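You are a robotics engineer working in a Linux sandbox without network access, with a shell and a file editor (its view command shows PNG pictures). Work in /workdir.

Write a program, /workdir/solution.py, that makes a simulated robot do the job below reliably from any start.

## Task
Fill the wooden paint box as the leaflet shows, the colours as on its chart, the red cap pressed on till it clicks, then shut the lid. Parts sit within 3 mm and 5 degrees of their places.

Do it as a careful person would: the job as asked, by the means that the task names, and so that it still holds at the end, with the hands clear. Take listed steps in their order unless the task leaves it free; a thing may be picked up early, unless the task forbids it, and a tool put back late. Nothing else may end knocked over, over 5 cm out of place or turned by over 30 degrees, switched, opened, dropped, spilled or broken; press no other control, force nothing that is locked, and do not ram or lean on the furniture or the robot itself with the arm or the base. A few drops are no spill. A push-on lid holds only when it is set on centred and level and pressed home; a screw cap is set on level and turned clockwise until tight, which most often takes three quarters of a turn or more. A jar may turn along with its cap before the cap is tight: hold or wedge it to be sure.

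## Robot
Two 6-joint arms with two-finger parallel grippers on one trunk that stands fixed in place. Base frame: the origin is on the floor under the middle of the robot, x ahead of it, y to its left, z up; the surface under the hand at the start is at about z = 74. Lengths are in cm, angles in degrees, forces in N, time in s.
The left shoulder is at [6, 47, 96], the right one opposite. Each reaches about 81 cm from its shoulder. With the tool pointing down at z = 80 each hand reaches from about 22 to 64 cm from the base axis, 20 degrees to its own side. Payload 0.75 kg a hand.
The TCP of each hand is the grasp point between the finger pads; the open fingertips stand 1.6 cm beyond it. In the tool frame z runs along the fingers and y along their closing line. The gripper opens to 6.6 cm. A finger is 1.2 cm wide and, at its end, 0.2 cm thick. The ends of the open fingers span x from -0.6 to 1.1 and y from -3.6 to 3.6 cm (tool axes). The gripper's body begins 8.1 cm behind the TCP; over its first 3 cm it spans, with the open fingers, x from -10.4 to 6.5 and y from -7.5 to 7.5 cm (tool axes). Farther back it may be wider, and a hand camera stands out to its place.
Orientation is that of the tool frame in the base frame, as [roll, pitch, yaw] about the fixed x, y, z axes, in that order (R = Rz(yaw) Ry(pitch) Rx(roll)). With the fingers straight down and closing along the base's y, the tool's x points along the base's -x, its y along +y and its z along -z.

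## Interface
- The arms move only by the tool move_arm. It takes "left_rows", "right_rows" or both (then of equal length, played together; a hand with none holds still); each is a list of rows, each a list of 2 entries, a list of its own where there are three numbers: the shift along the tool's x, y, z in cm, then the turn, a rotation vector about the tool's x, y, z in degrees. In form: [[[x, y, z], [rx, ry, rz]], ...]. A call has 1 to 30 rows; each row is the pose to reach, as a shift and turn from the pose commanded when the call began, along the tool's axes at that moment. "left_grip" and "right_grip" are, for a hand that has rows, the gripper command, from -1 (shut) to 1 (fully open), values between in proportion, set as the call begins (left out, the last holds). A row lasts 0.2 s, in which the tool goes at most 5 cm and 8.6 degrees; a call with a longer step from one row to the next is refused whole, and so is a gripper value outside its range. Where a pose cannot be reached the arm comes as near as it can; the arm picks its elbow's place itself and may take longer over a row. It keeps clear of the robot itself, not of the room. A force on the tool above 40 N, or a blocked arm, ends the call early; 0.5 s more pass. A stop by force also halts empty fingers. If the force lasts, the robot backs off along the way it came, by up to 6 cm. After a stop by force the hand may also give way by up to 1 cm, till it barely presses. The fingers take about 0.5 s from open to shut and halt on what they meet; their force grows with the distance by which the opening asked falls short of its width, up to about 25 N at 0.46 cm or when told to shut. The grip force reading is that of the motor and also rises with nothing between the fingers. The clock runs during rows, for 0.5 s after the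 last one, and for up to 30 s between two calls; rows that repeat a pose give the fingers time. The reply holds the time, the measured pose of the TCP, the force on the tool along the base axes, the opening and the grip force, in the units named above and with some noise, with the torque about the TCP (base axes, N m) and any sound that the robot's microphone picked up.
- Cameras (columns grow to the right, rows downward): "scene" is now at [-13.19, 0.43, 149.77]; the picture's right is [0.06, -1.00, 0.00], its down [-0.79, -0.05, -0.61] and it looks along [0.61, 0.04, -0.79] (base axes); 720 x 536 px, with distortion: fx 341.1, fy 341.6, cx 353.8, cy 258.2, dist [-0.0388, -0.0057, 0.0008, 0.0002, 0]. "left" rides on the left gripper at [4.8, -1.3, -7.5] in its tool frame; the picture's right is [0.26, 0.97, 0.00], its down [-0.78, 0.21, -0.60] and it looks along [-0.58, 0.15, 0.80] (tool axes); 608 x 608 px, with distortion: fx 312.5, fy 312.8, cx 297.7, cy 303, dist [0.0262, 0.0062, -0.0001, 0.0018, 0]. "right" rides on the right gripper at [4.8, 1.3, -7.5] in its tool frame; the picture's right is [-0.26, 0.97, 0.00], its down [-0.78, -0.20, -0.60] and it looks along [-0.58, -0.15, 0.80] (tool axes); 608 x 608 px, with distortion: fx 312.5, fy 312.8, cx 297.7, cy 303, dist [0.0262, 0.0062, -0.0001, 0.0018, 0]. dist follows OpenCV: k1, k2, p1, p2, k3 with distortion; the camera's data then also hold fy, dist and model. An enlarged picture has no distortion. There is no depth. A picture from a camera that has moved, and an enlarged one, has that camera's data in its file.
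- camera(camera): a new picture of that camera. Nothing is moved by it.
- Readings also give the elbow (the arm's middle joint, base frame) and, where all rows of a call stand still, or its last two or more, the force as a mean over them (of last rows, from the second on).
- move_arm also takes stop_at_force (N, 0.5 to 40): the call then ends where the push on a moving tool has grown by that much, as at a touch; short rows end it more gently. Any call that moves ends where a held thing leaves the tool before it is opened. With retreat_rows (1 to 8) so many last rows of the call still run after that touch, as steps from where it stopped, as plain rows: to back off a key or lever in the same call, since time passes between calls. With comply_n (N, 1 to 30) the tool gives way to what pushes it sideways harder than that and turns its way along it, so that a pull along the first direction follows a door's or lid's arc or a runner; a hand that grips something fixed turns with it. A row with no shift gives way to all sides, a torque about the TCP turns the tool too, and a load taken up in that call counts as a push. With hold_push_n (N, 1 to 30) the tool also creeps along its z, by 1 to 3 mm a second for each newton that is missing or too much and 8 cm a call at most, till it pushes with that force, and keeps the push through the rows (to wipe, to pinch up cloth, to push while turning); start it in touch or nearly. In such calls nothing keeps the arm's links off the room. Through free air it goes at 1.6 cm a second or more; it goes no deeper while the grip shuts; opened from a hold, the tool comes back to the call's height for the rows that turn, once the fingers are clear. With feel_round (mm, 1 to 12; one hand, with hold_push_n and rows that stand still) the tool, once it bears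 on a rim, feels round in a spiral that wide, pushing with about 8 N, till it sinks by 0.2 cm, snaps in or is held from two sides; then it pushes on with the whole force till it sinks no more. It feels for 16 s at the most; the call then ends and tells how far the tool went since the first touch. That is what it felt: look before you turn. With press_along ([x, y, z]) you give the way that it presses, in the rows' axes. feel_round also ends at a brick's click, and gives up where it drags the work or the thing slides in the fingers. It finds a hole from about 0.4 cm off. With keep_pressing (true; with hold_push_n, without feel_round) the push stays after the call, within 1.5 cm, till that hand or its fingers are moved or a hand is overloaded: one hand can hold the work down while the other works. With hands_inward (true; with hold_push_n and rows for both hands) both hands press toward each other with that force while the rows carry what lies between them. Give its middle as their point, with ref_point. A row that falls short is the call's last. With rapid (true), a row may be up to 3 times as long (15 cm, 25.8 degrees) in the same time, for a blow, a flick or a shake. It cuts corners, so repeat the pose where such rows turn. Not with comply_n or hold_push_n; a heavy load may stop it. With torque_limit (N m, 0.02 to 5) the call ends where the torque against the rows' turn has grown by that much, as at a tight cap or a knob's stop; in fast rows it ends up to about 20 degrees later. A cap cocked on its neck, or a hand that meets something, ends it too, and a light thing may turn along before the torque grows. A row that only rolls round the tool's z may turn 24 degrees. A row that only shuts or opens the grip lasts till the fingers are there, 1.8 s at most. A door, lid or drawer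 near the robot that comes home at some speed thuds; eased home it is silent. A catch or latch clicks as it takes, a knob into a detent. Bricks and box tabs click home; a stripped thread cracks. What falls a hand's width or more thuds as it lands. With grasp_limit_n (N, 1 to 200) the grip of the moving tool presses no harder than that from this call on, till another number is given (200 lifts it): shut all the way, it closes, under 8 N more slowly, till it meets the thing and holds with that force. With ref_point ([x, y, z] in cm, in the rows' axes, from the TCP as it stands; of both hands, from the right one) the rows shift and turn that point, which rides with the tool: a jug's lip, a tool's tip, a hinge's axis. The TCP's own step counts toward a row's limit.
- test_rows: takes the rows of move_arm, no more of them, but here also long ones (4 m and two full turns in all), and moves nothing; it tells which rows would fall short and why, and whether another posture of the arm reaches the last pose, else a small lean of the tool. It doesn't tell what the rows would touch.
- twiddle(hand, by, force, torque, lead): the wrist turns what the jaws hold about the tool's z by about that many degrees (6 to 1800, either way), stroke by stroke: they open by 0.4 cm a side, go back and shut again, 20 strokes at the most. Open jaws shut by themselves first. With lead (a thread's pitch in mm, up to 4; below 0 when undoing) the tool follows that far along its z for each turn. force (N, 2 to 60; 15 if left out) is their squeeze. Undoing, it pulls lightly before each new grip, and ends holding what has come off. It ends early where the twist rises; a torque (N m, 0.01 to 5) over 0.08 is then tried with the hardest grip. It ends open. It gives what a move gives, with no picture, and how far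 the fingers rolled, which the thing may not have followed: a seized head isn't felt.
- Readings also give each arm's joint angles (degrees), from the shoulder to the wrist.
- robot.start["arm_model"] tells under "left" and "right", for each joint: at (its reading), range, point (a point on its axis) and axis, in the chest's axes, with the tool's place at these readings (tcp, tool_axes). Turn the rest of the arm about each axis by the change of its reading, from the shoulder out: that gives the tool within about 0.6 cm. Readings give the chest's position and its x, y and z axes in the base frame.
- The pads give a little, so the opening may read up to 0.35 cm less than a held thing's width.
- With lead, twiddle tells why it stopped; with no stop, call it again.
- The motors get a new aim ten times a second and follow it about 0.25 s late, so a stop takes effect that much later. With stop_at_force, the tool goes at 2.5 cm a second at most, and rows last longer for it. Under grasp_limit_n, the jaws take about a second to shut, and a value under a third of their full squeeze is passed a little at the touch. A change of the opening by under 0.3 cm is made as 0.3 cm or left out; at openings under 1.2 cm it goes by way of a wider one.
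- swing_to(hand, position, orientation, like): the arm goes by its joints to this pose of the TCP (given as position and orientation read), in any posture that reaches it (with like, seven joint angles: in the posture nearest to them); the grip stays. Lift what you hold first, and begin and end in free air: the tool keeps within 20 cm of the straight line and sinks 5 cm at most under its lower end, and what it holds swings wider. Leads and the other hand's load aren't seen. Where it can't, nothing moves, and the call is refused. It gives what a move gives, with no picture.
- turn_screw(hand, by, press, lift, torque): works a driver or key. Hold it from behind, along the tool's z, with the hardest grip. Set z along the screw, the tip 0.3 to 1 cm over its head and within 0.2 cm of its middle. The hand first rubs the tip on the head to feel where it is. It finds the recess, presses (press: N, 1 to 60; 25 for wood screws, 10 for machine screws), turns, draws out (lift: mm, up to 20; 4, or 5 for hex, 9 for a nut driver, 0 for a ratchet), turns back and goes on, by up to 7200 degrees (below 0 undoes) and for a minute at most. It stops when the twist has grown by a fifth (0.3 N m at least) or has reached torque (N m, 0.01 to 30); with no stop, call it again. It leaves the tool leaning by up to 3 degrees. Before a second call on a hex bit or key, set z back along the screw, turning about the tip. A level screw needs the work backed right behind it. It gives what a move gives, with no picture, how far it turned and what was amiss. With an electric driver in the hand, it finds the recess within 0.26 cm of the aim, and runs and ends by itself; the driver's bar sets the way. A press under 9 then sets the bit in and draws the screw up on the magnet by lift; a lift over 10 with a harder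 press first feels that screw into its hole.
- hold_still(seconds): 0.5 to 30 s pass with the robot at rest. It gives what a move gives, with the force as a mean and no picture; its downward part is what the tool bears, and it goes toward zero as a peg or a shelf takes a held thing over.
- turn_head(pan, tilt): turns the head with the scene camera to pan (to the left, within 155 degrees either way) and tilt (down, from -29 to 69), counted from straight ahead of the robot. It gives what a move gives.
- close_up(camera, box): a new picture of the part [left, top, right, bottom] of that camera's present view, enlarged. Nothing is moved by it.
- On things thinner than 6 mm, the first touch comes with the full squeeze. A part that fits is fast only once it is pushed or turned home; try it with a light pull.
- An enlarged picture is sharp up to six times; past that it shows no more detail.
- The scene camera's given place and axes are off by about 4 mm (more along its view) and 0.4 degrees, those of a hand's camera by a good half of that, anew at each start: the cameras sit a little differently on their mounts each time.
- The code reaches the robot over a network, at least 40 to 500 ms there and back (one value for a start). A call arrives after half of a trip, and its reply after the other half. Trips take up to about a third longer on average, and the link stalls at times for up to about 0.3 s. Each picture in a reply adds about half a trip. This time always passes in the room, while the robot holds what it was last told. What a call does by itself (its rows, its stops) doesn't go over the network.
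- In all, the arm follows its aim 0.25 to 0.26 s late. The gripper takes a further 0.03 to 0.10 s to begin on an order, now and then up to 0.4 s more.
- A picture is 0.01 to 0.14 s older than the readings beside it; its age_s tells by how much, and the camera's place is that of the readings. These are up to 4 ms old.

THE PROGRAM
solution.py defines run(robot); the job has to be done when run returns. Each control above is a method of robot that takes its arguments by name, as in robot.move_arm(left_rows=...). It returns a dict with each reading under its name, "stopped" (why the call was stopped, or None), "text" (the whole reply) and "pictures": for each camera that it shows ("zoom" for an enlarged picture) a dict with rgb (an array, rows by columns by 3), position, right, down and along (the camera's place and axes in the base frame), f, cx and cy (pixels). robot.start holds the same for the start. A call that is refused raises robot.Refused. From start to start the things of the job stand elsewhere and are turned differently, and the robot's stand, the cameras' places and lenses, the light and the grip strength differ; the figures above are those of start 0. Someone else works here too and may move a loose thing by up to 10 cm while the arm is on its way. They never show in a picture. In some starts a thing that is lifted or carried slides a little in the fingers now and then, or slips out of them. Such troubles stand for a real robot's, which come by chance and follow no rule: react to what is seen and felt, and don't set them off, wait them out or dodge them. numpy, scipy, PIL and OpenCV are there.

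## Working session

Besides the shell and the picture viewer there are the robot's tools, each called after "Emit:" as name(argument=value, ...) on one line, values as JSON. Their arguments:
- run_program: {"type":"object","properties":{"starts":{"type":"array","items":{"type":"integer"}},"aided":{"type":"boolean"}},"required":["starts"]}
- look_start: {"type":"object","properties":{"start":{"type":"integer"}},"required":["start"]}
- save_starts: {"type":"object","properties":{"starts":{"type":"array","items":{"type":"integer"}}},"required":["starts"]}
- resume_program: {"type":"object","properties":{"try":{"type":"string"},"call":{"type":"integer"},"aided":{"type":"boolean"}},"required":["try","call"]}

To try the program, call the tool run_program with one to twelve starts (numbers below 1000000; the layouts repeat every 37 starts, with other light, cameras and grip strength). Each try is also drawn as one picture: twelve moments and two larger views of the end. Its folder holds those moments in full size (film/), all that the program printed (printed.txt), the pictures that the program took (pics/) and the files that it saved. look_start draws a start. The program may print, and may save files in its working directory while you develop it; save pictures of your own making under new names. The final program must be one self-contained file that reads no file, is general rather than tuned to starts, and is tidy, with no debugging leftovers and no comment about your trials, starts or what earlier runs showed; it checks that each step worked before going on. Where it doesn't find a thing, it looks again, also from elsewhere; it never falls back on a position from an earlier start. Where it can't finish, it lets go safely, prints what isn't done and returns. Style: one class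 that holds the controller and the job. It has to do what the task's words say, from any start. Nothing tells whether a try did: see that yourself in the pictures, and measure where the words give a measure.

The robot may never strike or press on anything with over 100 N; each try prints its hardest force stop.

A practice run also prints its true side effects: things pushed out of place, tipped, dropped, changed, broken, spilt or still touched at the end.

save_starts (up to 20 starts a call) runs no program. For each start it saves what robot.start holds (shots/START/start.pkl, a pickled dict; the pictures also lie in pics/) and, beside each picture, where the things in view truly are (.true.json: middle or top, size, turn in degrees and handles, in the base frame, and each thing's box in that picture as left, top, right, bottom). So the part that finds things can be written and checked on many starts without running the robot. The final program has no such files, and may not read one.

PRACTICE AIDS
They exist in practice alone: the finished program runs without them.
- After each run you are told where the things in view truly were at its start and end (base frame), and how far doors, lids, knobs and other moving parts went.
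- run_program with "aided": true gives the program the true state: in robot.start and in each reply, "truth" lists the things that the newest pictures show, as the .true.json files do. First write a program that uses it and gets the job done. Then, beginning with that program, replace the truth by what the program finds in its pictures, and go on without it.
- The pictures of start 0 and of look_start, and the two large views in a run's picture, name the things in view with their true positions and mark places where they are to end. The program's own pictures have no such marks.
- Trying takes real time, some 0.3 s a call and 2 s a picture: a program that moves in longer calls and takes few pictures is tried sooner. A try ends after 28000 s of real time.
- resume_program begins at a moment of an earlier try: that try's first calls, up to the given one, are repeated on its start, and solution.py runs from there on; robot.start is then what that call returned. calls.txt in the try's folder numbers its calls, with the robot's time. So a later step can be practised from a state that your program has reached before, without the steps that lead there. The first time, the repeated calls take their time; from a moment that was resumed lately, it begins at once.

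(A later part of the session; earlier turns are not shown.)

```bash
cd /workdir; sed -n 1,520p src/60_job.py
```

```text
class PaintBoxJob:
    """The controller of both arms, and the job. A step that can't go on raises RuntimeError."""

    def __init__(self, robot):
        self.robot = robot
        self.state = dict(robot.start)
        self.random = np.random.default_rng(0)
        self.lenses = {camera: view_of(picture) for camera, picture in robot.start['pictures'].items()}
        self.arms = {hand: Record(errors=np.zeros(len(ERROR_SPREAD)), mount=np.eye(4), aim=None, trim=np.zeros(6),
                                  camera=inv(self.reading(hand)) @ self.lenses[hand].pose,
                                  synced=False, astir=False, load=None, grasp=None) for hand in HANDS}
        self.box = None
        self.home = None
        self.lid = LID_OPEN
        self.room = None
        self.poses = {}
        self.placed = []
        self.refuted = []
        self.setbacks = 0
        self.clicked = False

    # Readings and pictures.

    def call(self, control, **arguments):
        try:
            self.state.update(getattr(self.robot, control)(**arguments))
        except self.robot.Refused as refusal:
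            raise RuntimeError(f'{control} was refused: {refusal}') from None
        self.clicked |= any(sound in self.state['text'].partition('heard')[2] for sound in ('click', 'snap'))
        return self.state

    def reading(self, hand):
        axes = Rotation.from_euler('xyz', self.state[f'{hand}_orientation'], degrees=True)
        return pose(self.state[f'{hand}_position'], axes.as_matrix())

    def angles(self, hand, T=None):
        """The joint readings now, or those at which the tool truly has the pose T."""
        return backward(hand, self.reading(hand)) if T is None else true_angles(hand, self.arms[hand].errors, T)

    def tool(self, hand):
        """Where the tool truly is."""
        return true_pose(hand, self.arms[hand].errors, self.angles(hand))

    def opening(self, hand):
        return self.state[f'{hand}_width']

    def lens(self, hand, tool):
        """A hand's camera as it stands with the tool at this pose."""
        arm = self.arms[hand]
        return Record(**{**vars(self.lenses[hand]), 'pose': tool @ arm.mount @ arm.camera})

    def look(self, camera, points=None):
        """A new picture with the camera's true pose, enlarged on the points if some are given."""
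        if camera in HANDS and self.arms[camera].astir:
            self.call('hold_still', seconds=2.0 if self.angles(camera)[2] < STRETCHED else 0.5)
            self.arms[camera].astir = False
        if points is None:
            view = view_of(self.call('camera', camera=camera)['pictures'][camera])
        else:
            lens = self.lens(camera, self.tool(camera)) if camera in HANDS else self.lenses[camera]
            size = np.array(lens.image.shape[1::-1])
            uv = np.clip(pixels(lens, points), 0, size)
            half = size / 2 * np.clip((np.ptp(uv, axis=0) / size).max(), 1 / 6, 0.99)
            middle = np.clip((uv.min(0) + uv.max(0)) / 2, half, size - half)
            box = [int(edge) for edge in np.r_[middle - half, middle + half]]
            view = view_of(self.call('close_up', camera=camera, box=box)['pictures']['zoom'])
        if camera in HANDS:
            arm = self.arms[camera]
            view.angles = backward(camera, view.pose @ inv(arm.camera))
            view.tool = true_pose(camera, arm.errors, view.angles)
            view.pose = view.tool @ arm.mount @ arm.camera
            view.hidden = mask_of(view, finger_shapes(view.tool, self.opening(camera)))
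        return view

    # Moving.

    def sync(self, hand):
        """Makes the commanded pose a known one; the hand is in free air."""
        arm, q = self.arms[hand], self.angles(hand)
        arm.aim = forward(hand, q - droop(q)[0])
        self.call('swing_to', hand=hand, position=arm.aim[:3, 3].tolist(),
                  orientation=Rotation.from_matrix(arm.aim[:3, :3]).as_euler('xyz', degrees=True).tolist())
        arm.synced = True

    def send(self, hand, aims, opening=None, **options):
        """Plays commanded poses; tells why the arm stopped early, if it did."""
        arm = self.arms[hand]
        arm.astir = True
        rows = [T for A, B in zip([arm.aim] + aims, aims) for T in between(A, B, 4.8, 8.2)]
        if opening is not None:
            options[f'{hand}_grip'] = float(np.clip(2 * opening / FULL_OPENING - 1, -1, 1))
        for first in range(0, len(rows), 30):
            steps = [inv(arm.aim) @ T for T in rows[first:first + 30]]
            options[f'{hand}_rows'] = [[T[:3, 3].tolist(), rotvec(T).tolist()] for T in steps]
            stopped = self.call('move_arm', **options)['stopped']
            if stopped:
                arm.aim, arm.synced = self.reading(hand), False
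                break
            arm.aim = rows[first:first + 30][-1]
        if arm.load and self.opening(hand) < 0.5 * min(PARTS[arm.load].size):
            name, arm.load = arm.load, None
            self.poses[name] = self.tool(hand) @ inv(arm.grasp)
            raise RuntimeError(f'the {name} slipped out of the fingers')
        return stopped

    def play(self, hand, poses, pushes=None, **options):
        """Takes the true tool through the poses, allowing for the joints' droop and friction."""
        arm, q = self.arms[hand], self.angles(hand)
        sense, aims = np.zeros(6), []
        for i, T in enumerate(poses):
            goal = self.angles(hand, T)
            if pushes is not None:
                goal = goal + give(hand, goal, pushes[i])
            sense = np.where(np.abs(goal - q) > 0.04, np.clip((goal - q) / 0.15, -1, 1), sense)
            sag, band = droop(goal)
            aims.append(forward(hand, goal - sag + sense * band + arm.trim))
            q = goal
        return self.send(hand, aims, **options)

    def move(self, hand, T, step=2.5, **options):
        """Goes straight to a pose."""
        return self.play(hand, between(self.tool(hand), T, step, 2.2 * step), **options)

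    def settle(self, hand, T, within=0.12, tries=4):
        """Brings the fingertips to a pose in free air by the readings; tells how far off they are."""
        arm = self.arms[hand]
        for attempt in range(tries + 1):
            error = inv(T) @ self.tool(hand)
            off = max(norm(carry(error, TIP) - TIP), 0.12 * norm(rotvec(error)))
            if off < within or attempt == tries or self.move(hand, T):
                return off
            arm.trim += np.clip(0.5 * (self.angles(hand, T) - self.angles(hand)), -0.3, 0.3)

    def grip(self, hand, opening, **options):
        """Opens or shuts the fingers where the hand is."""
        self.send(hand, [self.arms[hand].aim] * 3, opening, **options)
        return self.opening(hand)

    def part_blocks(self, *but):
        """The loose parts and those in the box, as blocks."""
        poses = {**self.poses, **{name: self.box @ seat_of(name) for name in self.placed}}
        return [(T, PARTS[name].size) for name, T in poses.items() if name not in but]

    def obstacles(self, *but):
        """The plinth, the box's deck and lid and the parts, as blocks."""
        blocks = [plinth()] + self.part_blocks(*but)
        if self.box is not None:
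            blocks += lid_walls(self.box, self.lid) + box_blocks(self.box)[:1] * ('deck' not in but)
        return blocks

    def outline(self, hand):
        """Points on the gripper and on what it holds, in the tool frame."""
        arm = self.arms[hand]
        points = list(gripper_points(self.opening(hand)))
        if arm.load:
            points.append(carry(inv(arm.grasp), hull_points(PARTS[arm.load].size)))
        return np.vstack(points)

    def free_run(self, hand, path, points, blocks, margin, start=None, spare=1.0):
        """How many of these poses the arm can pass smoothly, with the points clear of the blocks."""
        last = start
        for done, T in enumerate(path):
            q = self.angles(hand, T)
            if (slack(q) < spare or last is not None and np.abs(q - last).max() > 40
                    or gap(np.vstack([carry(T, points), forearm_points(hand, q)]), blocks) < margin):
                return done
            last = q
        return len(path)

    def route(self, hand, goal, floor):
        """A free way up, across with nothing lower than the floor, and down to the goal."""
        start, points, blocks = self.tool(hand), self.outline(hand), self.obstacles(self.arms[hand].load)
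        margin = 0.7 if self.arms[hand].errors.any() else 2.5
        near_start, near_goal = (min(margin, gap(carry(T, points), blocks) - 0.15) for T in (start, goal))
        spare = min(0.0, slack(self.angles(hand)) - 0.5)
        middle = (start[:2, 3] + goal[:2, 3]) / 2
        vias = [None] + list(middle + self.random.uniform((-22, -18), (8, 18), (40, 2)))

        def length(option):
            rise, via, spin = option
            spots = np.array([start[:2, 3]] + [via] * (via is not None) + [goal[:2, 3]])
            over_floor = self.arms[hand].load is not None and via is not None and via[0] < self.room.front + 4
            return norm(np.diff(spots, axis=0)).sum() + 5 * rise + 0.01 * abs(spin) + 100 * over_floor

        options = [(rise, via, spin) for rise in (0, 1, 3, 8, 14, 20) for via in vias for spin in (0, 360, -360)]
        for rise, via, spin in sorted(options, key=length):
            a, b = (drawn_in(hand, raised(T, max(0, floor + rise - carry(T, points)[:, 2].min()))) for T in (start, goal))
            path = [start]
            for leg, room in ((between(start, a), near_start),
                              ([drawn_in(hand, T) for T in sweep(a, b, via, spin)], min(near_start, near_goal)),
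                              (between(b, goal), near_goal)):
                if self.free_run(hand, leg, points, blocks, room, self.angles(hand, path[-1]), spare) < len(leg):
                    break
                path += leg
            else:
                return path[1:]
        raise RuntimeError(f'the {hand} arm has no free way')

    def travel(self, hand, goal, floor=TABLE + 5, **options):
        """Goes to a pose by a free way."""
        arm = self.arms[hand]
        if not arm.synced:
            self.sync(hand)
        arm.trim[:] = 0
        stopped = self.play(hand, self.route(hand, goal, floor), **options)
        if stopped:
            raise RuntimeError(f'the {hand} arm was stopped on its way: {stopped}')

    def park(self, hand):
        """Takes an arm out of the scene camera's view and out of the other arm's way."""
        goal = pose((27, -SENSE[hand] * 58, 101), leaning(180, -10))
        if norm(self.tool(hand)[:3, 3] - goal[:3, 3]) > 4:
            self.travel(hand, goal, TABLE + 8)

    # Finding the box, and by it the arms' errors.

    def deck_model(self, step=0.25):
        """The edge model of the box's lower half with the parts that are in it."""
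        def edges(eye):
            found = [deck_edges(eye, self.placed, step)]
            for name in self.placed:
                own = moved(seat_of(name), PARTS[name].edges(eye - seat_of(name)[:3, 3]))
                found.append(own[own[:, 2] > 0.1][::int(step / 0.05)])
            found = np.vstack(found)
            for name in self.placed:
                found = found[~behind(found[:, :3], eye, seat_of(name), PARTS[name].size, -0.15)]
            return found

        return edges

    def find_box(self):
        """Finds the box in the scene camera's view, with both arms out of the way."""
        for hand in HANDS:
            self.park(hand)
        for area in ((25, 70, -24, 20), (20, 75, -50, 0), (20, 75, 0, 50)):
            view = self.look('scene', np.array([(x, y, DECK) for x in area[:2] for y in np.add(area[2:], (-8, 8))]))
            guesses = search(view, self.deck_model(0.7), area, DECK, np.arange(0, 360, 3), 4)
            fits = [fit(view, guess.pose, self.deck_model(), freedom(np.eye(4), (0.3, 0.3, 0), (0, 0, 2)))
                    for guess in guesses]
            best = max(fits, key=lambda found: found.count)
            if best.met > 0.45:
                self.box = best.pose
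                return view
        raise RuntimeError('the box is not to be seen')

    def viewpoints(self, hand, points, tries):
        """Tool poses above the lid's height, those from which most of the points show first."""
        options, body = [], np.vstack(gripper_points(FULL_OPENING))
        middle = np.r_[points.mean(0)[:2], DECK]
        for _ in range(tries):
            x, y, z, azimuth, lean, roll = self.random.uniform((-20, -20, 21, 0, -15, -20), (10, 20, 26, 360, 40, 20))
            T = pose(middle + (x, y, z), leaning(azimuth, lean) @ turn(X, roll))
            q = self.angles(hand, T)
            if slack(q) < 4 or abs(q[3]) > 70 or carry(T, body)[:, 2].min() < DECK + 18:
                continue
            lens = self.lens(hand, T)
            uv = pixels(lens, points)
            free = inside(lens, uv, 30) & ((uv[:, 1] < 210) | (np.abs(uv[:, 0] - 304) < 90))
            free &= ~behind(points, lens.pose[:3, 3], *box_blocks(self.box)[1], 0.5)
            options.append(Record(pose=T, hand=hand, share=free.mean(), posture=q * (2, 1, 1, 1.5, 1.5, 0.7),
                                  distance=norm(lens.pose[:3, 3] - middle)))
        return sorted(options, key=lambda option: option.distance / 200 - option.share)

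    def tour(self, hand, count):
        """Tool poses from which the deck shows, as unlike each other as may be."""
        options = self.viewpoints(hand, carry(self.box, deck_edges(20 * Z, step=1.5)[:, :3]), 4000)
        options = options[:max(4 * count, len(options) // 5)]
        chosen = options[:1]
        while len(chosen) < min(count, len(options)):
            chosen.append(max(options, key=lambda option: min(norm(option.posture - other.posture) for other in chosen)))
        return [option.pose for option in sorted(chosen, key=lambda option: option.posture[5])]

    def calibrate(self, hand):
        """Learns how the camera sits by the fingers, and the arm's errors by views of the box."""
        arm = self.arms[hand]
        for _ in range(3):
            box, sightings, mounts = self.box, [], []
            for T in self.tour(hand, 7):
                self.travel(hand, T, DECK + 18, opening=FULL_OPENING)
                view = self.look(hand)
                found = fit(view, box, self.deck_model(), freedom(inv(box) @ view.tool, 0.6, 3.5))
                if found.met > 0.6:
                    sightings.append((view.angles, inv(view.pose) @ found.pose))
                view.pose, view.hidden = arm.camera, 0 * view.hidden
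                fingers = fit(view, np.eye(4), finger_edges, freedom(arm.camera, (0.17, 0.17, 0.25), 0.25))
                if fingers.met > 0.7:
                    mounts.append(np.r_[fingers.pose[:3, 3], rotvec(fingers.pose)])
            self.find_box()
            if len(sightings) < 5 or not mounts or shift_between(box, self.box) > 0.5:
                continue
            middle = np.median(mounts, 0)
            mount = inv(pose(middle[:3], turn(middle[3:])))

            def misses(errors):
                poses = [inv(box) @ true_pose(hand, errors, q) @ mount @ arm.camera @ seen for q, seen in sightings]
                return np.array([np.r_[T[:3, 3] / 0.08, rotvec(T) / 0.2] for T in poses])

            errors = least_squares(lambda e: np.r_[misses(e).ravel(), e / ERROR_SPREAD], arm.errors,
                                   loss='soft_l1', f_scale=2).x
            if (np.abs(misses(errors)).max(1) < 3).sum() >= 5:
                arm.errors, arm.mount = errors, mount
                return
        raise RuntimeError(f'the {hand} arm could not be calibrated')

    def sight_box(self, hand, view=None):
        """Corrects the box's pose from a hand's camera; tells whether the box was where it should be."""
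        view = view or self.look(hand)
        near, whole = carry(inv(self.box) @ view.tool, TIP) * (1, 1, 0), self.deck_model(0.15)

        def model(eye):
            edges = whole(eye)
            return edges[norm(edges[:, :3] - near) < 10]

        tries = [(self.box, freedom(pose(near), (off, off, 0.2), (0.3, 0.3, 3.5 * off))) for off in (0.3, 0.6)]
        best = best_fit(view, model, tries, 0.85, 2.0)
        self.note('box', 'box', view, best, self.box)
        if best.met < 0.6 or best.count < 60:
            return False
        self.box = best.pose
        return True

    def require_box(self, hand, view, T, size):
        """Corrects the box's pose from a picture with a part before it, or else from a wider one."""
        for wider in (False, True):
            view = self.look(hand) if wider else Record(**vars(view))
            view.hidden = np.maximum(view.hidden, mask_of(view, [carry(T, hull_points(size))]))
            if self.sight_box(hand, view):
                return
        raise RuntimeError('the box is not where it was')

    # Bringing the box within both arms' reach.

    def survey_room(self):
        """Finds the table's free stretch round the box: its front edge, its right and left limits."""
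        view, scale = self.look('scene'), 3
        x, y = self.box[:2, 3]
        points, image, _ = plan_view(view, (15, x + 14, y - 32, y + 32), TABLE, scale)
        flat_points, eye = points.reshape(-1, 3), view.pose[:3, 3]
        hidden = np.any([behind(flat_points, eye, *block, 1.2) for block in box_blocks(self.box)], 0)
        hidden = hidden.reshape(points.shape[:2])
        hue = np.log(cv2.medianBlur(image, 5) + 8)
        hue -= hue.mean(2, keepdims=True)
        beside = cv2.dilate(hidden.astype(np.uint8), np.ones((5 * scale,) * 2)).astype(bool) & ~hidden
        colours = hue[beside][::5]
        mat = colours[(norm(colours[:, None] - colours[::5]) < 0.08).sum(1).argmax()]
        share = hue @ mat / (mat @ mat)
        free = (share > 0.5) & (norm(hue - share[..., None] * mat) < 0.6 * norm(mat))
        xs, ys = points[:, 0, 0], points[0, :, 1]
        rows = (free | hidden)[:, np.abs(ys - y) < 10].mean(1) > 0.6
        front = xs[np.convolve(rows, np.ones(2 * scale), 'valid').argmax()]
        within = (xs > front + 3) & (xs < front + 30)
        taken = (~free & ~hidden)[within].mean(0) > 0.12
        right, left = ys[taken & (ys < y - 6)].max(initial=y - 25), ys[taken & (ys > y + 6)].min(initial=y + 25)
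        self.room = Record(front=front, right=right, left=left)

    def in_room(self, x, y, yaw):
        """The box's pose nearest to this one that stands well on the table and clear of everything."""
        base, lid = (carry(T, hull_points(size)) for T, size in box_blocks(flat(0, 0, DECK, yaw)))
        points = np.vstack([base, lid])
        sides = points[points[:, 2] < DECK + 0.5, 1]
        low, high = self.room.right + 1 - sides.min(), self.room.left - 1 - sides.max()
        weight = (base.mean(0) + lid.mean(0)) / 2
        x = max(x, self.room.front + 9 - min(weight[0], 0), PLINTH_FRONT + 4 - points[points[:, 2] < PLINTH_TOP + 2, 0].min())
        return flat(x, np.clip(y, low, high) if low < high else (low + high) / 2, DECK, yaw)

    def best_place(self):
        """The pose of the box, open toward the paints, in which its pockets and lid are best reached."""
        here, options = self.box, []
        for yaw, y in product((-95, -110, -125), (-3, 3, 9)):
            place = self.in_room(37, y, yaw)
            if any(shift_between(place, other) < 2 for _, other in options):
                continue
            self.box = self.home = place
            cost = 2 * 6 * np.exp(-self.lid_stroke(place, LID_OPEN).ease / 5) + 0.01 * abs(wrap(yaw - yaw_of(here)))
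            for name, handover in (('yellow', (0, 8)), ('blue', (0, 8)), ('black', (0, 8)), ('dish', (3, 0)), ('brush', (3, 0))):
                cost += min((self.hold_costs(name).min((1, 2)) + handover).min(), 50)
            options.append((cost, place))
        self.box = here
        self.note('goals', 'box', [(round(c, 1), T[:2, 3].round(1), round(yaw_of(T))) for c, T in options])
        return min(options, key=lambda option: option[0])[1]

    def box_path(self, overhang):
        """The poses through which the box slides home; it turns where it hangs little over the table's edge."""
        here = flat(*self.box[:2, 3], DECK, yaw_of(self.box))
        spin = wrap(yaw_of(self.home) - yaw_of(here))
        yaws = yaw_of(here) + np.linspace(0, spin, int(abs(spin) / 5) + 2)
        extent = max(np.abs(turn(Z, yaw)[0, :2]) @ (BOX_LENGTH / 2, BOX_WIDTH / 2) for yaw in yaws)
        x = max(min(self.room.front + extent - overhang, here[0, 3]), self.home[0, 3])
        path = [here]
        for T in [self.in_room(x, self.home[1, 3], yaw) for yaw in yaws] + [self.home]:
            path += between(path[-1], T, 1.5)
        return path[1:]

    def best_stroke(self, path):
        """The hand and the hold that take the box farthest along the path."""
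        best, lid = None, box_blocks(np.eye(4))[1:]
        filling = [(seat_of(name), PARTS[name].size) for name in self.placed]
        for (x, y), azimuths, span in pinches():
            points = np.vstack(gripper_points(span + 1.6))
            for azimuth, lean, hand in product(azimuths, (-15, 0, 10, 20, 30, 38), HANDS):
                hold = tips_at((x, y, 0.45 * np.sin(np.radians(abs(lean))) - 0.6), leaning(azimuth, lean))
                if (gap(carry(hold, points), lid) < 1.0 or gap(carry(hold, points), filling) < 0.1
                        or slack(self.angles(hand, raised(self.box @ hold, 4))) < 1):
                    continue
                done, last = -1, None
                for box in [self.box] + path:
                    if not self.free_run(hand, [box @ hold], points, [plinth(), box_blocks(box)[1]], 1.0, last):
                        break
                    done, last = done + 1, self.angles(hand, box @ hold)
                merit = done - 0.2 * np.hypot(x, y - 3) - 0.04 * abs(lean - 10)
                if done > 0 and (best is None or merit > best.merit):
                    best = Record(merit=merit, hand=hand, hold=hold, span=span, path=path[:done])
        if best is None:
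            raise RuntimeError('the box is out of reach')
        return best

    def slide_box(self, stroke):
        """Takes hold of the box and slides it along a stroke."""
        hand, hold, arm = stroke.hand, stroke.hold, self.arms[stroke.hand]
        planned = self.box
        self.travel(hand, raised(self.box @ hold, 3.5), opening=min(stroke.span + 1.8, FULL_OPENING))
        if not self.sight_box(hand) or shift_between(planned, self.box) > 1.5:
            return
        self.settle(hand, raised(self.box @ hold, 1.0), 0.2)
        self.move(hand, self.box @ hold, 0.5)
        self.settle(hand, self.box @ hold, 0.15, 2)
        self.note('stroke', hand, hold[:3, 3], carry(hold, TIP), stroke.span, len(stroke.path))
        if abs(self.grip(hand, 0, grasp_limit_n=200) - stroke.span) < 0.5:
            hold, done = raised(inv(self.box) @ self.tool(hand), 0.15), 0
            for _ in range(len(stroke.path)):
                lag = shift_between(self.tool(hand), stroke.path[max(done - 1, 0)] @ hold)
                if done == len(stroke.path) and lag < 0.8:
                    break
                onward = stroke.path[done:done + 2] if lag < 3 else []
                done += len(onward)
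                poses = [box @ hold for box in onward or stroke.path[done - 1:done]]
                stopped = self.play(hand, poses)
                self.note('slide', hand, done, 'lag %.1f' % lag, self.angles(hand, poses[-1]) - self.angles(hand), arm.trim, self.opening(hand), self.state[hand + '_contact_force'], show(inv(poses[-1]) @ self.tool(hand)))
                if stopped or abs(self.opening(hand) - stroke.span) > 0.6:
                    break
                behind_by = self.angles(hand, poses[-1]) - self.angles(hand)
                arm.trim = np.clip(arm.trim + 0.5 * behind_by, -MOST_TRIM, MOST_TRIM)
        arm.trim[:] = 0
        self.box = self.tool(hand) @ inv(hold)
        self.move(hand, self.tool(hand))
        self.grip(hand, stroke.span + 1.2)
        self.move(hand, drawn_in(hand, raised(self.tool(hand), 3)), 1)

    def fetch_box(self, play):
        """Slides the box home, where both arms can work in it, unless it is there but for some play."""
        for attempt in range(ATTEMPTS):
            off = inv(self.home) @ self.box
            if max(norm(off[:2, 3]), abs(yaw_of(off)) / 4) < play + 0.2 * attempt:
                return
            try:
                self.slide_box(self.best_stroke(self.box_path(2.5 + 0.7 * attempt)))
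            except RuntimeError as setback:
                print(f'Trying again: {setback}.')
                self.free_hands()
            self.find_box()
            self.note('got', 'box', show(self.box), show(self.home))

    # Finding the parts.

    def assign(self, tiles, names, tumbled, decoys):
        """Notes where parts lie: those that stand upright and show plainly, or any that may be made out."""
        pans, least = [name for name in names if name in COLOURS], 0.45 if tumbled else 0.68
        for group in [pans] * bool(pans) + [[name] for name in reversed(names) if name not in pans]:
            part = ANY_PAN if len(group) > 1 else PARTS[group[0]]
            rests = attitudes(part) + askew(part) if tumbled else [np.eye(4)]
            found = sightings(tiles, part, rests, len(group) + 4, self.part_blocks(*group) + decoys)
            merits = np.array([[seen.merit - 2 * discord(seen.view, PARTS[name], seen.pose) for seen in found]
                               for name in group])
            for i, j in zip(*linear_sum_assignment(np.maximum(merits, least - 0.01), maximize=True)):
                self.note('merit', group[i], merits[i], j, found)
                if merits[i, j] > least:
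                    self.poses[group[i]] = self.grounded(found[j].pose, found[j].view.pose[:3, 3])

    def spot(self, tiles, wanted, decoys=()):
        """Finds the wanted parts in tiles; the other pans are found anew, so that none is taken for another."""
        pans = [name for name in COLOURS if name in self.poses and set(wanted) & set(COLOURS)]
        self.assign(tiles, wanted + pans, False, list(decoys))
        self.assign(tiles, [name for name in wanted if name not in self.poses], True, list(decoys))

    def over_box(self, T):
        return (np.abs(carry(inv(self.box), T[:3, 3])[:2]) < (BOX_LENGTH / 2, BOX_WIDTH / 2)).all()

    def grounded(self, T, eye):
        """A pose as it is seen from the eye, brought up along the line of sight if it lies on the box."""
        sight = eye - T[:3, 3]
        lifted = pose(sight * (BOX_HEIGHT - 0.8) / sight[2]) @ T
        return lifted if self.over_box(lifted) else T

    def part_model(self, name, T):
        """The edge model of a part that lies at T, without what the deck hides of it."""
        def edges(eye):
            found = PARTS[name].edges(eye)
            points, eye = (carry(inv(self.box) @ T, p) for p in (found[:, :3], eye))
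            passing = (points + (eye - points) * (points[:, 2:] / (points[:, 2:] - eye[2])))[:, :2]
            x, y, length, width = POCKETS.get(name, POCKETS['pot'])
            through = (np.abs(passing - (x, y)) < (length / 2 - 0.05, width / 2 - 0.05)).all(1)
            return found[(points[:, 2] > 0.1) | through & (PARTS[name].period == 360)]

        return edges if self.over_box(T) else PARTS[name].edges

    def cells(self, size, area=None):
        """Splits an area (front, back, right, left), or else the whole mat, into cells of at most this size."""
        room = self.room
        front, back, right, left = area or (room.front - 3, room.front + 35, room.right - 35, room.left + 32)
        xs, ys = (np.linspace(low, high, int((high - low) / size) + 2) for low, high in ((front, back), (right, left)))
        return [(*x, *y) for x, y in product(zip(xs, xs[1:]), zip(ys, ys[1:]))]

    def tile(self, camera, cell):
        """A picture of a cell, with what the lid hides marked in it."""
        view = self.look(camera, np.array(list(product(np.add(cell[:2], (-3, 3)), np.add(cell[2:], (-3, 3)), [DECK]))))
        lid, size = box_blocks(self.box)[1]
        view.hidden = np.maximum(view.hidden, mask_of(view, [carry(lid, hull_points(size))]))
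        return view, cell

    def survey(self, names, area=None, decoys=()):
```

```bash
cd /workdir; sed -n 520,1014p src/60_job.py
```

```text
    def survey(self, names, area=None, decoys=()):
        """Looks for parts with the scene camera."""
        self.spot([self.tile('scene', cell) for cell in self.cells(27, area)], names, decoys)

    def scout(self, name, place):
        """Looks for a part with the hands' cameras, cell by cell outward from a place."""
        for cell in sorted(self.cells(13), key=lambda cell: norm(np.reshape(cell, (2, 2)).mean(1) - place)):
            points = np.array(list(product(np.linspace(*cell[:2], 4), np.linspace(*cell[2:], 4), [DECK])))
            options = [option for hand in HANDS for option in self.viewpoints(hand, points, 600)[:1]]
            best = max(options, key=lambda option: option.share, default=None)
            if best and best.share > 0.3:
                self.park(HANDS[best.hand == 'left'])
                self.travel(best.hand, best.pose, TABLE + 8, opening=FULL_OPENING)
                self.spot([self.tile(best.hand, cell)], [name])
                if name in self.poses:
                    return

    def locate(self, name):
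        """Looks for a part again: round where it was, all over the mat, and then from the hands."""
        x, y = self.poses.pop(name, self.box)[:2, 3]
        decoys = [(T, (1, 1, 3)) for other, T in self.refuted if other == name]
        for area in ((x - 13, x + 13, y - 13, y + 13), None):
            if name not in self.poses:
                self.survey([name], area, decoys)
        if name not in self.poses:
            self.scout(name, (x, y))
        return name in self.poses

    def look_at(self, hand, T, size, margin):
        """A hand camera's picture, enlarged on a block and a margin round it."""
        return self.look(hand, carry(raised(T, -margin / 2), hull_points(np.add(size, (2 * margin, 2 * margin, margin)))))

    def sight_part(self, hand, name, off):
        """Corrects a loose part's pose from a hand's camera; tells whether it lies about where it should."""
        part, guess = PARTS[name], self.poses[name]
        view = self.look_at(hand, guess, part.size, 0.6 + 2.5 * off)
        sight = unit(self.lenses['scene'].pose[:3, 3] - guess[:3, 3])
        tries = [(pose(shift * sight) @ guess, leeway(part, (0.7 * off, 0.7 * off, 0.5 * off), 1, 8 * off))
                 for shift in (0, off, -off)] + [(guess, leeway(part, 1.3 * off, 20 * off, 12 * off))]
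        found = best_fit(view, self.part_model(name, guess), tries, 0.8)
        again = fit(view, found.pose, self.part_model(name, found.pose), leeway(part, 0.4 * off, 20 * off, 6 * off))
        found = again if again.met > found.met + 0.04 else found
        self.note('sight', name, view, found, guess)
        if (found.met < 0.5 or found.count < 30 or discord(view, part, found.pose) > 0.3
                or shift_between(guess, found.pose, 0) > 4 * off + 0.3):
            return False
        self.poses[name] = found.pose
        return True

    def note(self, *what):
        pass

    # Choosing how to take hold.

    def strain(self, hand, poses, points, blocks):
        """What speaks against these tool poses: joints near their ends, things near the gripper."""
        cost = 0.0
        for T in poses:
            q = self.angles(hand, T)
            if slack(q) < 2:
                return np.inf
            fingers, body = (carry(T, part) for part in points)
            wide = min(gap(np.vstack([body, forearm_points(hand, q)]), blocks), body[:, 2].min() - TABLE - 1)
            close = min(gap(fingers, blocks), fingers[:, 2].min() - TABLE)
            if wide < 0.3 or close < -0.15:
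                return np.inf
            cost = max(cost, 6 * np.exp(-slack(q) / 8) + 4 * max(0, 1.3 - wide) + 12 * max(0, 0.35 - close))
        return cost

    def surroundings(self, name, T):
        """What the fingers must keep off round a part that lies at T, as blocks."""
        lowest = carry(T, hull_points(PARTS[name].size))[:, 2].min()
        ground = flat(*T[:2, 3], min(lowest, BOARD) - 5.1), (8, 8, 5)
        return self.obstacles(name) + [ground]

    def hold_costs(self, name, T=None):
        """The cost of each hold (hand, azimuth, lean) on a part that lies at T, or that goes into the box."""
        part, blocks = PARTS[name], [] if T is None else self.surroundings(name, T)
        costs = np.full((2, len(part.azimuths), len(LEANS)), np.inf)
        for (i, hand), (j, azimuth), (k, lean) in product(*map(enumerate, (HANDS, part.azimuths, LEANS))):
            grasp = grasp_of(part, azimuth, lean)
            tool = (self.box @ seat_of(name) if T is None else T) @ grasp
            if tool[2, 2] > -0.68 or abs(tool[2, 1]) > 0.55 or slack(self.angles(hand, raised(tool, 4))) < 0:
                continue
            if T is None:
                costs[i, j, k] = self.best_corner(hand, name, grasp)[0]
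            else:
                costs[i, j, k] = self.strain(hand, [tool], gripper_points(width_in(part, grasp) + 0.9), blocks)
            costs[i, j, k] += (lean / 25) ** 2 / 2 + 6 * (1 + tool[2, 2])
        return costs

    def best_corner(self, hand, name, grasp):
        """The cost of taking a part into its place in this grasp, and the corner that should go first."""
        points = gripper_points(width_in(PARTS[name], grasp) + 0.2)
        blocks = self.obstacles(name, 'deck', 'pot' if name == 'cap' else name)
        drift = self.box[:3, :3].T @ (self.box[:3, 3] - self.home[:3, 3])
        options = []
        for corner in product((1, -1), repeat=2):
            poses = [self.box @ entry(name, corner, *stage) @ grasp for stage in ((-0.3, PARTS[name].bite, 1), (0.05, 0.6, 0.2))]
            options.append((self.strain(hand, poses, points, blocks) + 0.15 * way_of(name, corner) @ drift, corner))
        return min(options)

    def resting_places(self, name, count):
        """Poses on the bare mat, clear of the box, where a part may be put down on its way."""
        part, T, room, places = PARTS[name], self.poses[name], self.room, []
        rests = attitudes(part) if tilt_of(T) > 60 else [np.eye(4)]
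        for _ in range(40 * count):
            x, y, yaw = self.random.uniform((room.front + 2, room.right, 0), (room.front + 30, room.left, 360))
            place = flat(x, y, TABLE, yaw) @ rests[len(places) % len(rests)]
            points = carry(place, hull_points(part.size))
            if (len(places) < count and gap(points, self.obstacles(name)) > 2.5 and points[:, 0].min() > room.front
                    and room.right + 1.5 < points[:, 1].min() and points[:, 1].max() < room.left - 1.5):
                places.append(place)
        return places

    def plan(self, name):
        """The hand and grasp for a part, and where to put it down first if no grasp takes it into the box."""
        part = PARTS[name]
        step = 360 // len(part.azimuths)

        def link(here, there):
            costs = np.array([np.roll(here, -yaw // step, 1) + there for yaw in range(0, 360, part.period)])
            return costs.min(), np.unravel_index(costs.argmin(), costs.shape)

        start, T = min(((self.hold_costs(name, T), T) for T in rolls_of(part, self.poses[name])), key=lambda option: option[0].min())
        end = self.hold_costs(name)
        start = start + self.random.uniform(0, 2 * max(self.setbacks - 1, 0), start.shape[:2] + (1,))
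        cost, choice, place = *link(start, end), None
        if cost > 16:
            places = self.resting_places(name, 30)
            tables = [self.hold_costs(name, place) for place in places]
            last = [link(table, end)[0] for table in tables]
            for table, spot, direct in zip(tables, places, last):
                onward = min([direct] + [link(table, other)[0] + 6 + rest for other, rest in zip(tables, last)])
                first, how = link(start, table)
                if first + 6 + onward < cost:
                    cost, choice, place = first + 6 + onward, how, spot
        if cost == np.inf:
            raise RuntimeError(f'no hold was found for the {name}')
        turned, hand, azimuth, lean = choice
        self.poses[name] = T @ flat(0, 0, 0, turned * part.period)
        return Record(hand=HANDS[hand], grasp=grasp_of(part, part.azimuths[azimuth], LEANS[lean]), place=place, cost=cost)

    # Taking a part and putting it in.

    def approach(self, name):
        """Brings a hand over a part and measures the part from there; gives the plan that fits it."""
        for _ in range(3):
            plan = self.plan(name)
            self.note('plan', name, plan)
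            hand, points = plan.hand, gripper_points(width_in(PARTS[name], plan.grasp) + 0.9)
            self.park(HANDS[hand == 'left'])
            self.travel(hand, raised(self.poses[name] @ plan.grasp, 4), TABLE + 4, opening=FULL_OPENING)
            if not self.sight_part(hand, name, 0.5):
                self.refuted.append((name, flat(*carry(self.poses[name], PARTS[name].size[2] / 2 * Z)[:2], TABLE)))
                raise RuntimeError(f'the {name} is not where it was')
            fingers = carry(self.poses[name] @ plan.grasp, points[0])
            for other, T in list(self.poses.items()):
                if other != name and gap(fingers, [(T, PARTS[other].size)]) < 0.9:
                    self.sight_part(hand, other, 0.4)
            if self.strain(hand, [self.poses[name] @ plan.grasp], points, self.surroundings(name, self.poses[name])) < 8:
                break
        return plan

    def take(self, name, hand, grasp):
        """Picks a part up from close above it."""
        part, arm, blocks = PARTS[name], self.arms[hand], self.surroundings(name, self.poses[name])
        width = width_in(part, grasp)
        opening = max(width + np.array([0.9, 1.2, 1.6]), key=lambda opening: min(
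            (opening - width) / 2, gap(carry(self.poses[name] @ grasp, gripper_points(opening)[0]), blocks)))
        self.move(hand, raised(self.poses[name] @ grasp, 1.6), opening=opening)
        if not self.sight_part(hand, name, 0.15):
            raise RuntimeError(f'the {name} has moved')
        goal = self.poses[name] @ grasp
        self.settle(hand, raised(goal, 1.0), 0.2, 2)
        self.move(hand, goal, 0.5)
        if self.settle(hand, goal, 0.15, 3) > 0.4:
            raise RuntimeError(f'the fingers did not get round the {name}')
        held = inv(self.tool(hand)) @ self.poses[name]
        self.note('grip', name, inv(goal) @ self.tool(hand))
        if not 0.6 * width < self.grip(hand, 0, grasp_limit_n=part.force) < width + 0.3:
            self.grip(hand, opening)
            raise RuntimeError(f'the {name} was not gripped')
        if part.period != 30:
            held = about(TIP, turn(np.degrees(np.cross(held[:3, :3] @ grasp[:3, 1], Y)))) @ held
        arm.load, arm.grasp = name, inv(pose(-carry(held, part.pinch * Z)[1] * Y) @ held)
        self.move(hand, drawn_in(hand, raised(self.tool(hand), 3)), 1.0)

    def sight_load(self, hand, view):
        """Measures how the held part sits in the fingers; tells whether it was seen there."""
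        arm, part = self.arms[hand], PARTS[self.arms[hand].load]
        guess = view.tool @ inv(arm.grasp)
        found = fit(view, guess, part.edges, leeway(part, 0.08, 2, 1))
        if found.met < 0.7:
            slid = fit(view, guess, part.edges, leeway(part, 0.3, 8, 4))
            found = slid if slid.met > found.met + 0.08 else found
        self.note('load', arm.load, view, found, guess)
        if found.met > 0.4:
            arm.grasp = inv(found.pose) @ view.tool
        return found.met > 0.4

    def sight_pocket(self, hand):
        """Measures the held part and the box round its place in one picture."""
        arm = self.arms[hand]
        size = PARTS[arm.load].size
        view = self.look_at(hand, self.box @ seat_of(arm.load), size, 3.5)
        if not self.sight_load(hand, view):
            raise RuntimeError(f'the {arm.load} does not sit in the fingers as it should')
        self.require_box(hand, view, view.tool @ inv(arm.grasp), size)

    def let_go(self, hand, play):
        """Opens the fingers a little, with no push left on them, and lifts the hand off."""
        arm = self.arms[hand]
        name, self.poses[arm.load], arm.load = arm.load, self.tool(hand) @ inv(arm.grasp), None
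        arm.trim[:] = 0
        self.move(hand, self.tool(hand))
        self.grip(hand, width_in(PARTS[name], arm.grasp) + 2 * play)
        self.move(hand, raised(self.tool(hand), 1.2), 0.4)
        self.move(hand, drawn_in(hand, raised(self.tool(hand), 2.5)), opening=FULL_OPENING)

    def set_down(self, hand, place):
        """Puts the held part down on the mat."""
        arm = self.arms[hand]
        self.travel(hand, raised(place @ arm.grasp, 2), TABLE + 4)
        self.sight_load(hand, self.look_at(hand, self.tool(hand) @ inv(arm.grasp), PARTS[arm.load].size, 1))
        self.move(hand, raised(place @ arm.grasp, -0.4), 0.4)
        self.let_go(hand, 0.5)

    def insert(self, hand):
        """Puts the held part into its place: one corner goes in and is pushed to its stop, the rest follows."""
        arm, name = self.arms[hand], self.arms[hand].load
        corner = self.best_corner(hand, name, arm.grasp)[1]
        part = PARTS[name]

        def tool(*stage):
            return self.box @ entry(name, corner, *stage) @ arm.grasp

        def go(stages):
            way = self.box[:3, :3] @ way_of(name, corner)
            self.play(hand, [tool(*stage[:3]) for stage in stages], [side * way - down * Z for *_, side, down in stages])

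        self.travel(hand, tool(-0.3, -1.6), TABLE + 4)
        for _ in range(3):
            self.sight_pocket(hand)
            self.settle(hand, tool(-0.3, -0.3), 0.15, 3)
            self.note('stage', name, hand, 'over', corner)
            self.move(hand, tool(-0.3, part.bite), 0.2)
            self.note('stage', name, hand, 'down', corner)
            self.settle(hand, tool(-0.3, part.bite), 0.1, 3)
            self.note('stage', name, hand, 'settled', corner)
            sideways, home = entry_stages(part)
            go(sideways)
            self.note('stage', name, hand, 'pushed', corner)
            go(home)
            self.note('stage', name, hand, 'seat', corner)
            off = inv(self.box @ seat_of(name)) @ self.tool(hand) @ inv(arm.grasp)
            if off[2, 3] < (0.3 if name == 'cap' else 0.4):
                self.box = self.box @ pose(off[:3, 3] * (1, 1, 0))
                if name == 'cap':
                    self.press(hand, self.tool(hand), 24)
                return self.let_go(hand, 0.25)
            arm.trim[:] = 0
            self.move(hand, raised(self.tool(hand), 1.5), 0.6)
        raise RuntimeError(f'the {name} does not go into its place')

    def press(self, hand, T, most):
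        """Presses down ever harder from a pose, till the cap clicks."""
        for force in range(6, most + 1, 6):
            if self.clicked or self.play(hand, [T] * 3, [(less - force) * Z for less in (4, 2, 0)]):
                break
            self.note('press', 'cap', force, show(inv(T) @ self.tool(hand)), self.state[hand + '_contact_force'])

    def press_cap(self, hand):
        """Presses the cap on with the shut fingertips."""
        top = tips_at(carry(self.box @ seat_of('cap'), PARTS['cap'].size[2] * Z), self.tool(hand))
        self.move(hand, raised(top, 1), opening=0)
        self.settle(hand, raised(top, 1))
        self.move(hand, top, 0.4)
        self.press(hand, top, 36)
        self.move(hand, drawn_in(hand, raised(top, 3)), 1.0)

    def sits(self, view, name):
        """Whether a picture shows a part in its place."""
        part, seat = PARTS[name], self.box @ seat_of(name)
        snug, loose = (fit(view, seat, self.part_model(name, seat), twists) for twists in (
            leeway(part, (0.04 + part.play, 0.08, 0.05), 0.4, 0.5), leeway(part, 0.1 + part.play, 3, 1.5)))
        found = loose if loose.met > snug.met + 0.12 else snug
        self.note('seated', name, view, found, seat)
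        self.note('snug', name, 'snug %.2f loose %.2f discord %.2f' % (snug.met, loose.met, discord(view, part, seat)), show(inv(seat) @ loose.pose))
        return found.met > 0.55 and misfit(name, inv(seat) @ found.pose) < 0.22

    def seated(self, hand, name):
        """Looks with a hand's camera whether a part sits in its place."""
        if norm(self.poses[name][:3, 3] - (self.box @ seat_of(name))[:3, 3]) > 1.0:
            return False
        view = self.look_at(hand, self.box @ seat_of(name), PARTS[name].size, 3.5)
        self.require_box(hand, view, self.poses[name], PARTS[name].size)
        if not self.sits(view, name):
            return False
        if name == 'cap' and not self.clicked:
            self.press_cap(hand)
        return True

    def free_hands(self):
        """Lifts the hands clear, and puts back whatever they still hold."""
        for hand, arm in self.arms.items():
            if self.tool(hand)[2, 3] < DECK + 5:
                arm.trim[:] = 0
                self.move(hand, drawn_in(hand, raised(self.tool(hand), 3)), 1.0)
            if arm.load:
                self.set_down(hand, self.poses[arm.load])

    def advance(self, name):
        """Takes a part one step on: into the box, or to a spot on the way. Tells whether it is in."""
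        plan = self.approach(name)
        if self.seated(plan.hand, name):
            return True
        self.take(name, plan.hand, plan.grasp)
        if plan.place is not None:
            self.set_down(plan.hand, plan.place)
            return False
        self.insert(plan.hand)
        if self.seated(plan.hand, name):
            return True
        if not self.sight_part(plan.hand, name, 0.4):
            raise RuntimeError(f'the {name} does not sit in its place')
        return False

    def put_in(self, name):
        """Takes a part to its place in the box, and starts anew from wherever it is after a setback."""
        known, self.setbacks = name in self.poses, 0
        for _ in range(ATTEMPTS):
            try:
                if not known:
                    self.free_hands()
                    self.find_box()
                    self.fetch_box(3.5)
                    known = self.locate(name)
                if not known:
                    break
                if self.advance(name):
                    self.placed.append(name)
                    del self.poses[name]
                    return
            except RuntimeError as setback:
                print(f'Trying again: {setback}.')
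                self.note('ERR', name, setback)
                known, self.setbacks = False, self.setbacks + 1
        raise RuntimeError(f'the {name} could not be put in' if known or name in self.poses else f'the {name} is not to be seen')

    # Shutting the lid.

    def lid_stroke(self, box, angle):
        """The hand, and its poses in the box's frame, that best take the lid down by its tab."""
        fingers, body = gripper_points(TAB_WIDTH)
        points = np.vstack([fingers[fingers[:, 2] < 0], body])
        best = Record(ease=0, hand=None)
        for hand, azimuth, first, last in product(HANDS, (270, 90), range(15, 80, 5), range(20, 50, 5)):
            def hold(a):
                return tab_hold(a, azimuth, np.interp(a, (0, 60, LID_OPEN), (last, (first + last) / 2, first)))

            ease = np.inf
            for a in np.linspace(angle, 0, 7):
                T = box @ hold(a)
                q = self.angles(hand, T)
                ease = min(ease, slack(q))
                if ease <= best.ease:
                    break
                near = np.vstack([carry(T, points), forearm_points(hand, q)])
                ease = min(ease, 25 * gap(near, [plinth()] + box_blocks(box, a)))
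            if ease > best.ease:
                best = Record(ease=ease, hand=hand, holds=[hold(a) for a in np.r_[np.arange(angle, 6, -2), np.arange(min(angle, 6), -1.1, -0.4)]])
        return best

    def sight_lid(self, view, angles):
        """Measures the lid's angle, and by it the box's pose; tells whether the lid was seen near one of the angles."""
        tries = [(self.box @ lid_frame(angle), np.vstack([freedom(inv(lid_frame(angle)), (0.3, 0.3, 0.1), (0, 0, 1.5)),
                                                          freedom(np.eye(4), 0, (2, 0, 0))])) for angle in angles]
        found = best_fit(view, lid_edges, tries, 0.85)
        self.note('box', 'lid', view, found, tries[0][0])
        if found.met < 0.5:
            return False
        self.lid = np.degrees(np.arctan2(-found.pose[2, 1], found.pose[2, 2]))
        self.box = found.pose @ inv(lid_frame(self.lid))
        return True

    def find_lid(self):
        """Finds how far the lid is open, with both arms out of the way."""
        for hand in HANDS:
            self.park(hand)
        view = self.look('scene', carry(self.box, hull_points((BOX_LENGTH + 3, BOX_WIDTH + 10, BOX_WIDTH))))
        if not self.sight_lid(view, np.arange(0, LID_OPEN + 1, 4)):
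            self.find_box()
            self.lid = LID_OPEN
        self.note('lid', 'angle', self.lid, show(self.box))

    def lower_lid(self, force):
        """Pinches the lid's tab lightly, so that it can turn between the fingers, and eases the lid home."""
        stroke = self.lid_stroke(self.box, self.lid)
        if stroke.hand is None:
            raise RuntimeError('the lid is out of reach')
        hand, first = stroke.hand, stroke.holds[0]
        self.travel(hand, self.box @ first @ pose(-3.5 * Z), opening=FULL_OPENING)
        if not self.sight_lid(self.look(hand), [self.lid]):
            raise RuntimeError('the lid is not where it was')
        poses = [self.box @ hold for hold in stroke.holds]
        self.settle(hand, poses[0] @ pose(-1.8 * Z), 0.2)
        self.move(hand, poses[0], 0.4)
        self.settle(hand, poses[0])
        self.grip(hand, 0, grasp_limit_n=force)
        self.note('tab', hand, stroke.ease, self.opening(hand))
        for done in range(0, len(poses), 15):
            if abs(self.opening(hand) - TAB_WIDTH) > 0.4 or self.play(hand, poses[done:done + 15]):
                break
            self.note('lid', hand, show(inv(poses[done:done + 15][-1]) @ self.tool(hand)), self.opening(hand))
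            self.lid = max(self.lid - 30, 0)
        self.move(hand, self.tool(hand))
        self.grip(hand, TAB_WIDTH + 2)
        self.move(hand, self.tool(hand) @ pose(-3.5 * Z), 1.0)

    def shut_lid(self):
        """Lowers the lid till it is seen to be shut."""
        for attempt in range(ATTEMPTS):
            try:
                self.lower_lid(min(10 + 4 * attempt, 22))
            except RuntimeError as setback:
                print(f'Trying again: {setback}.')
            self.find_lid()
            if self.lid < 2:
                return
        raise RuntimeError('the lid does not shut')

    # The job.

    def prepare(self):
        """Learns the room and the arms, finds the parts and brings the box within reach."""
        self.find_box()
        self.survey_room()
        self.note('room', 'box', show(self.box), vars(self.room))
        for hand in HANDS:
            self.calibrate(hand)
        self.survey(ORDER)
        self.note('survey', 'missing', [name for name in ORDER if name not in self.poses])
        self.home = self.best_place()
        self.fetch_box(1.5)
        if len(self.poses) < len(ORDER):
            self.survey([name for name in ORDER if name not in self.poses])
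        self.note('survey', 'missing', [name for name in ORDER if name not in self.poses])

    def review(self):
        """Looks the box over, and takes the parts that don't seem to sit in it off the list."""
        self.find_box()
        view = self.look('scene', carry(self.box, hull_points((BOX_LENGTH + 1, BOX_WIDTH + 1, 2))))
        for name in list(self.placed):
            if not (name == 'pot' and 'cap' in self.placed or self.sits(view, name)):
                self.placed.remove(name)
                self.poses[name] = self.box @ seat_of(name)

    def fill(self):
        """Puts in the parts that aren't in the box yet, in the leaflet's order."""
        for name in ORDER:
            if name not in self.placed and (name != 'cap' or 'pot' in self.placed):
                try:
                    self.put_in(name)
                except RuntimeError as failure:
                    print(f'Left for now: {failure}.')
                    self.free_hands()
                self.note('done', name)

    def work(self):
        """Does the job; if it can't be finished, lets go and tells what is left."""
        try:
            self.prepare()
            self.note('done', 'ready')
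            self.fill()
            self.review()
            self.fill()
            if len(self.placed) == len(ORDER):
                self.find_box()
                self.shut_lid()
        except RuntimeError as failure:
            print(f'Stopped: {failure}.')
        try:
            self.free_hands()
            for hand in HANDS:
                self.park(hand)
        except RuntimeError as failure:
            print(f'The hands could not be cleared: {failure}.')
        left = [f'putting in the {name}' for name in ORDER if name not in self.placed]
        left += ['hearing the cap click'] * (not self.clicked) + ['shutting the lid'] * int(self.lid >= 2)
        print(f'Not done: {", ".join(left)}.' if left else 'The paint box is filled and shut.')


def run(robot):
    PaintBoxJob(robot).work()
```

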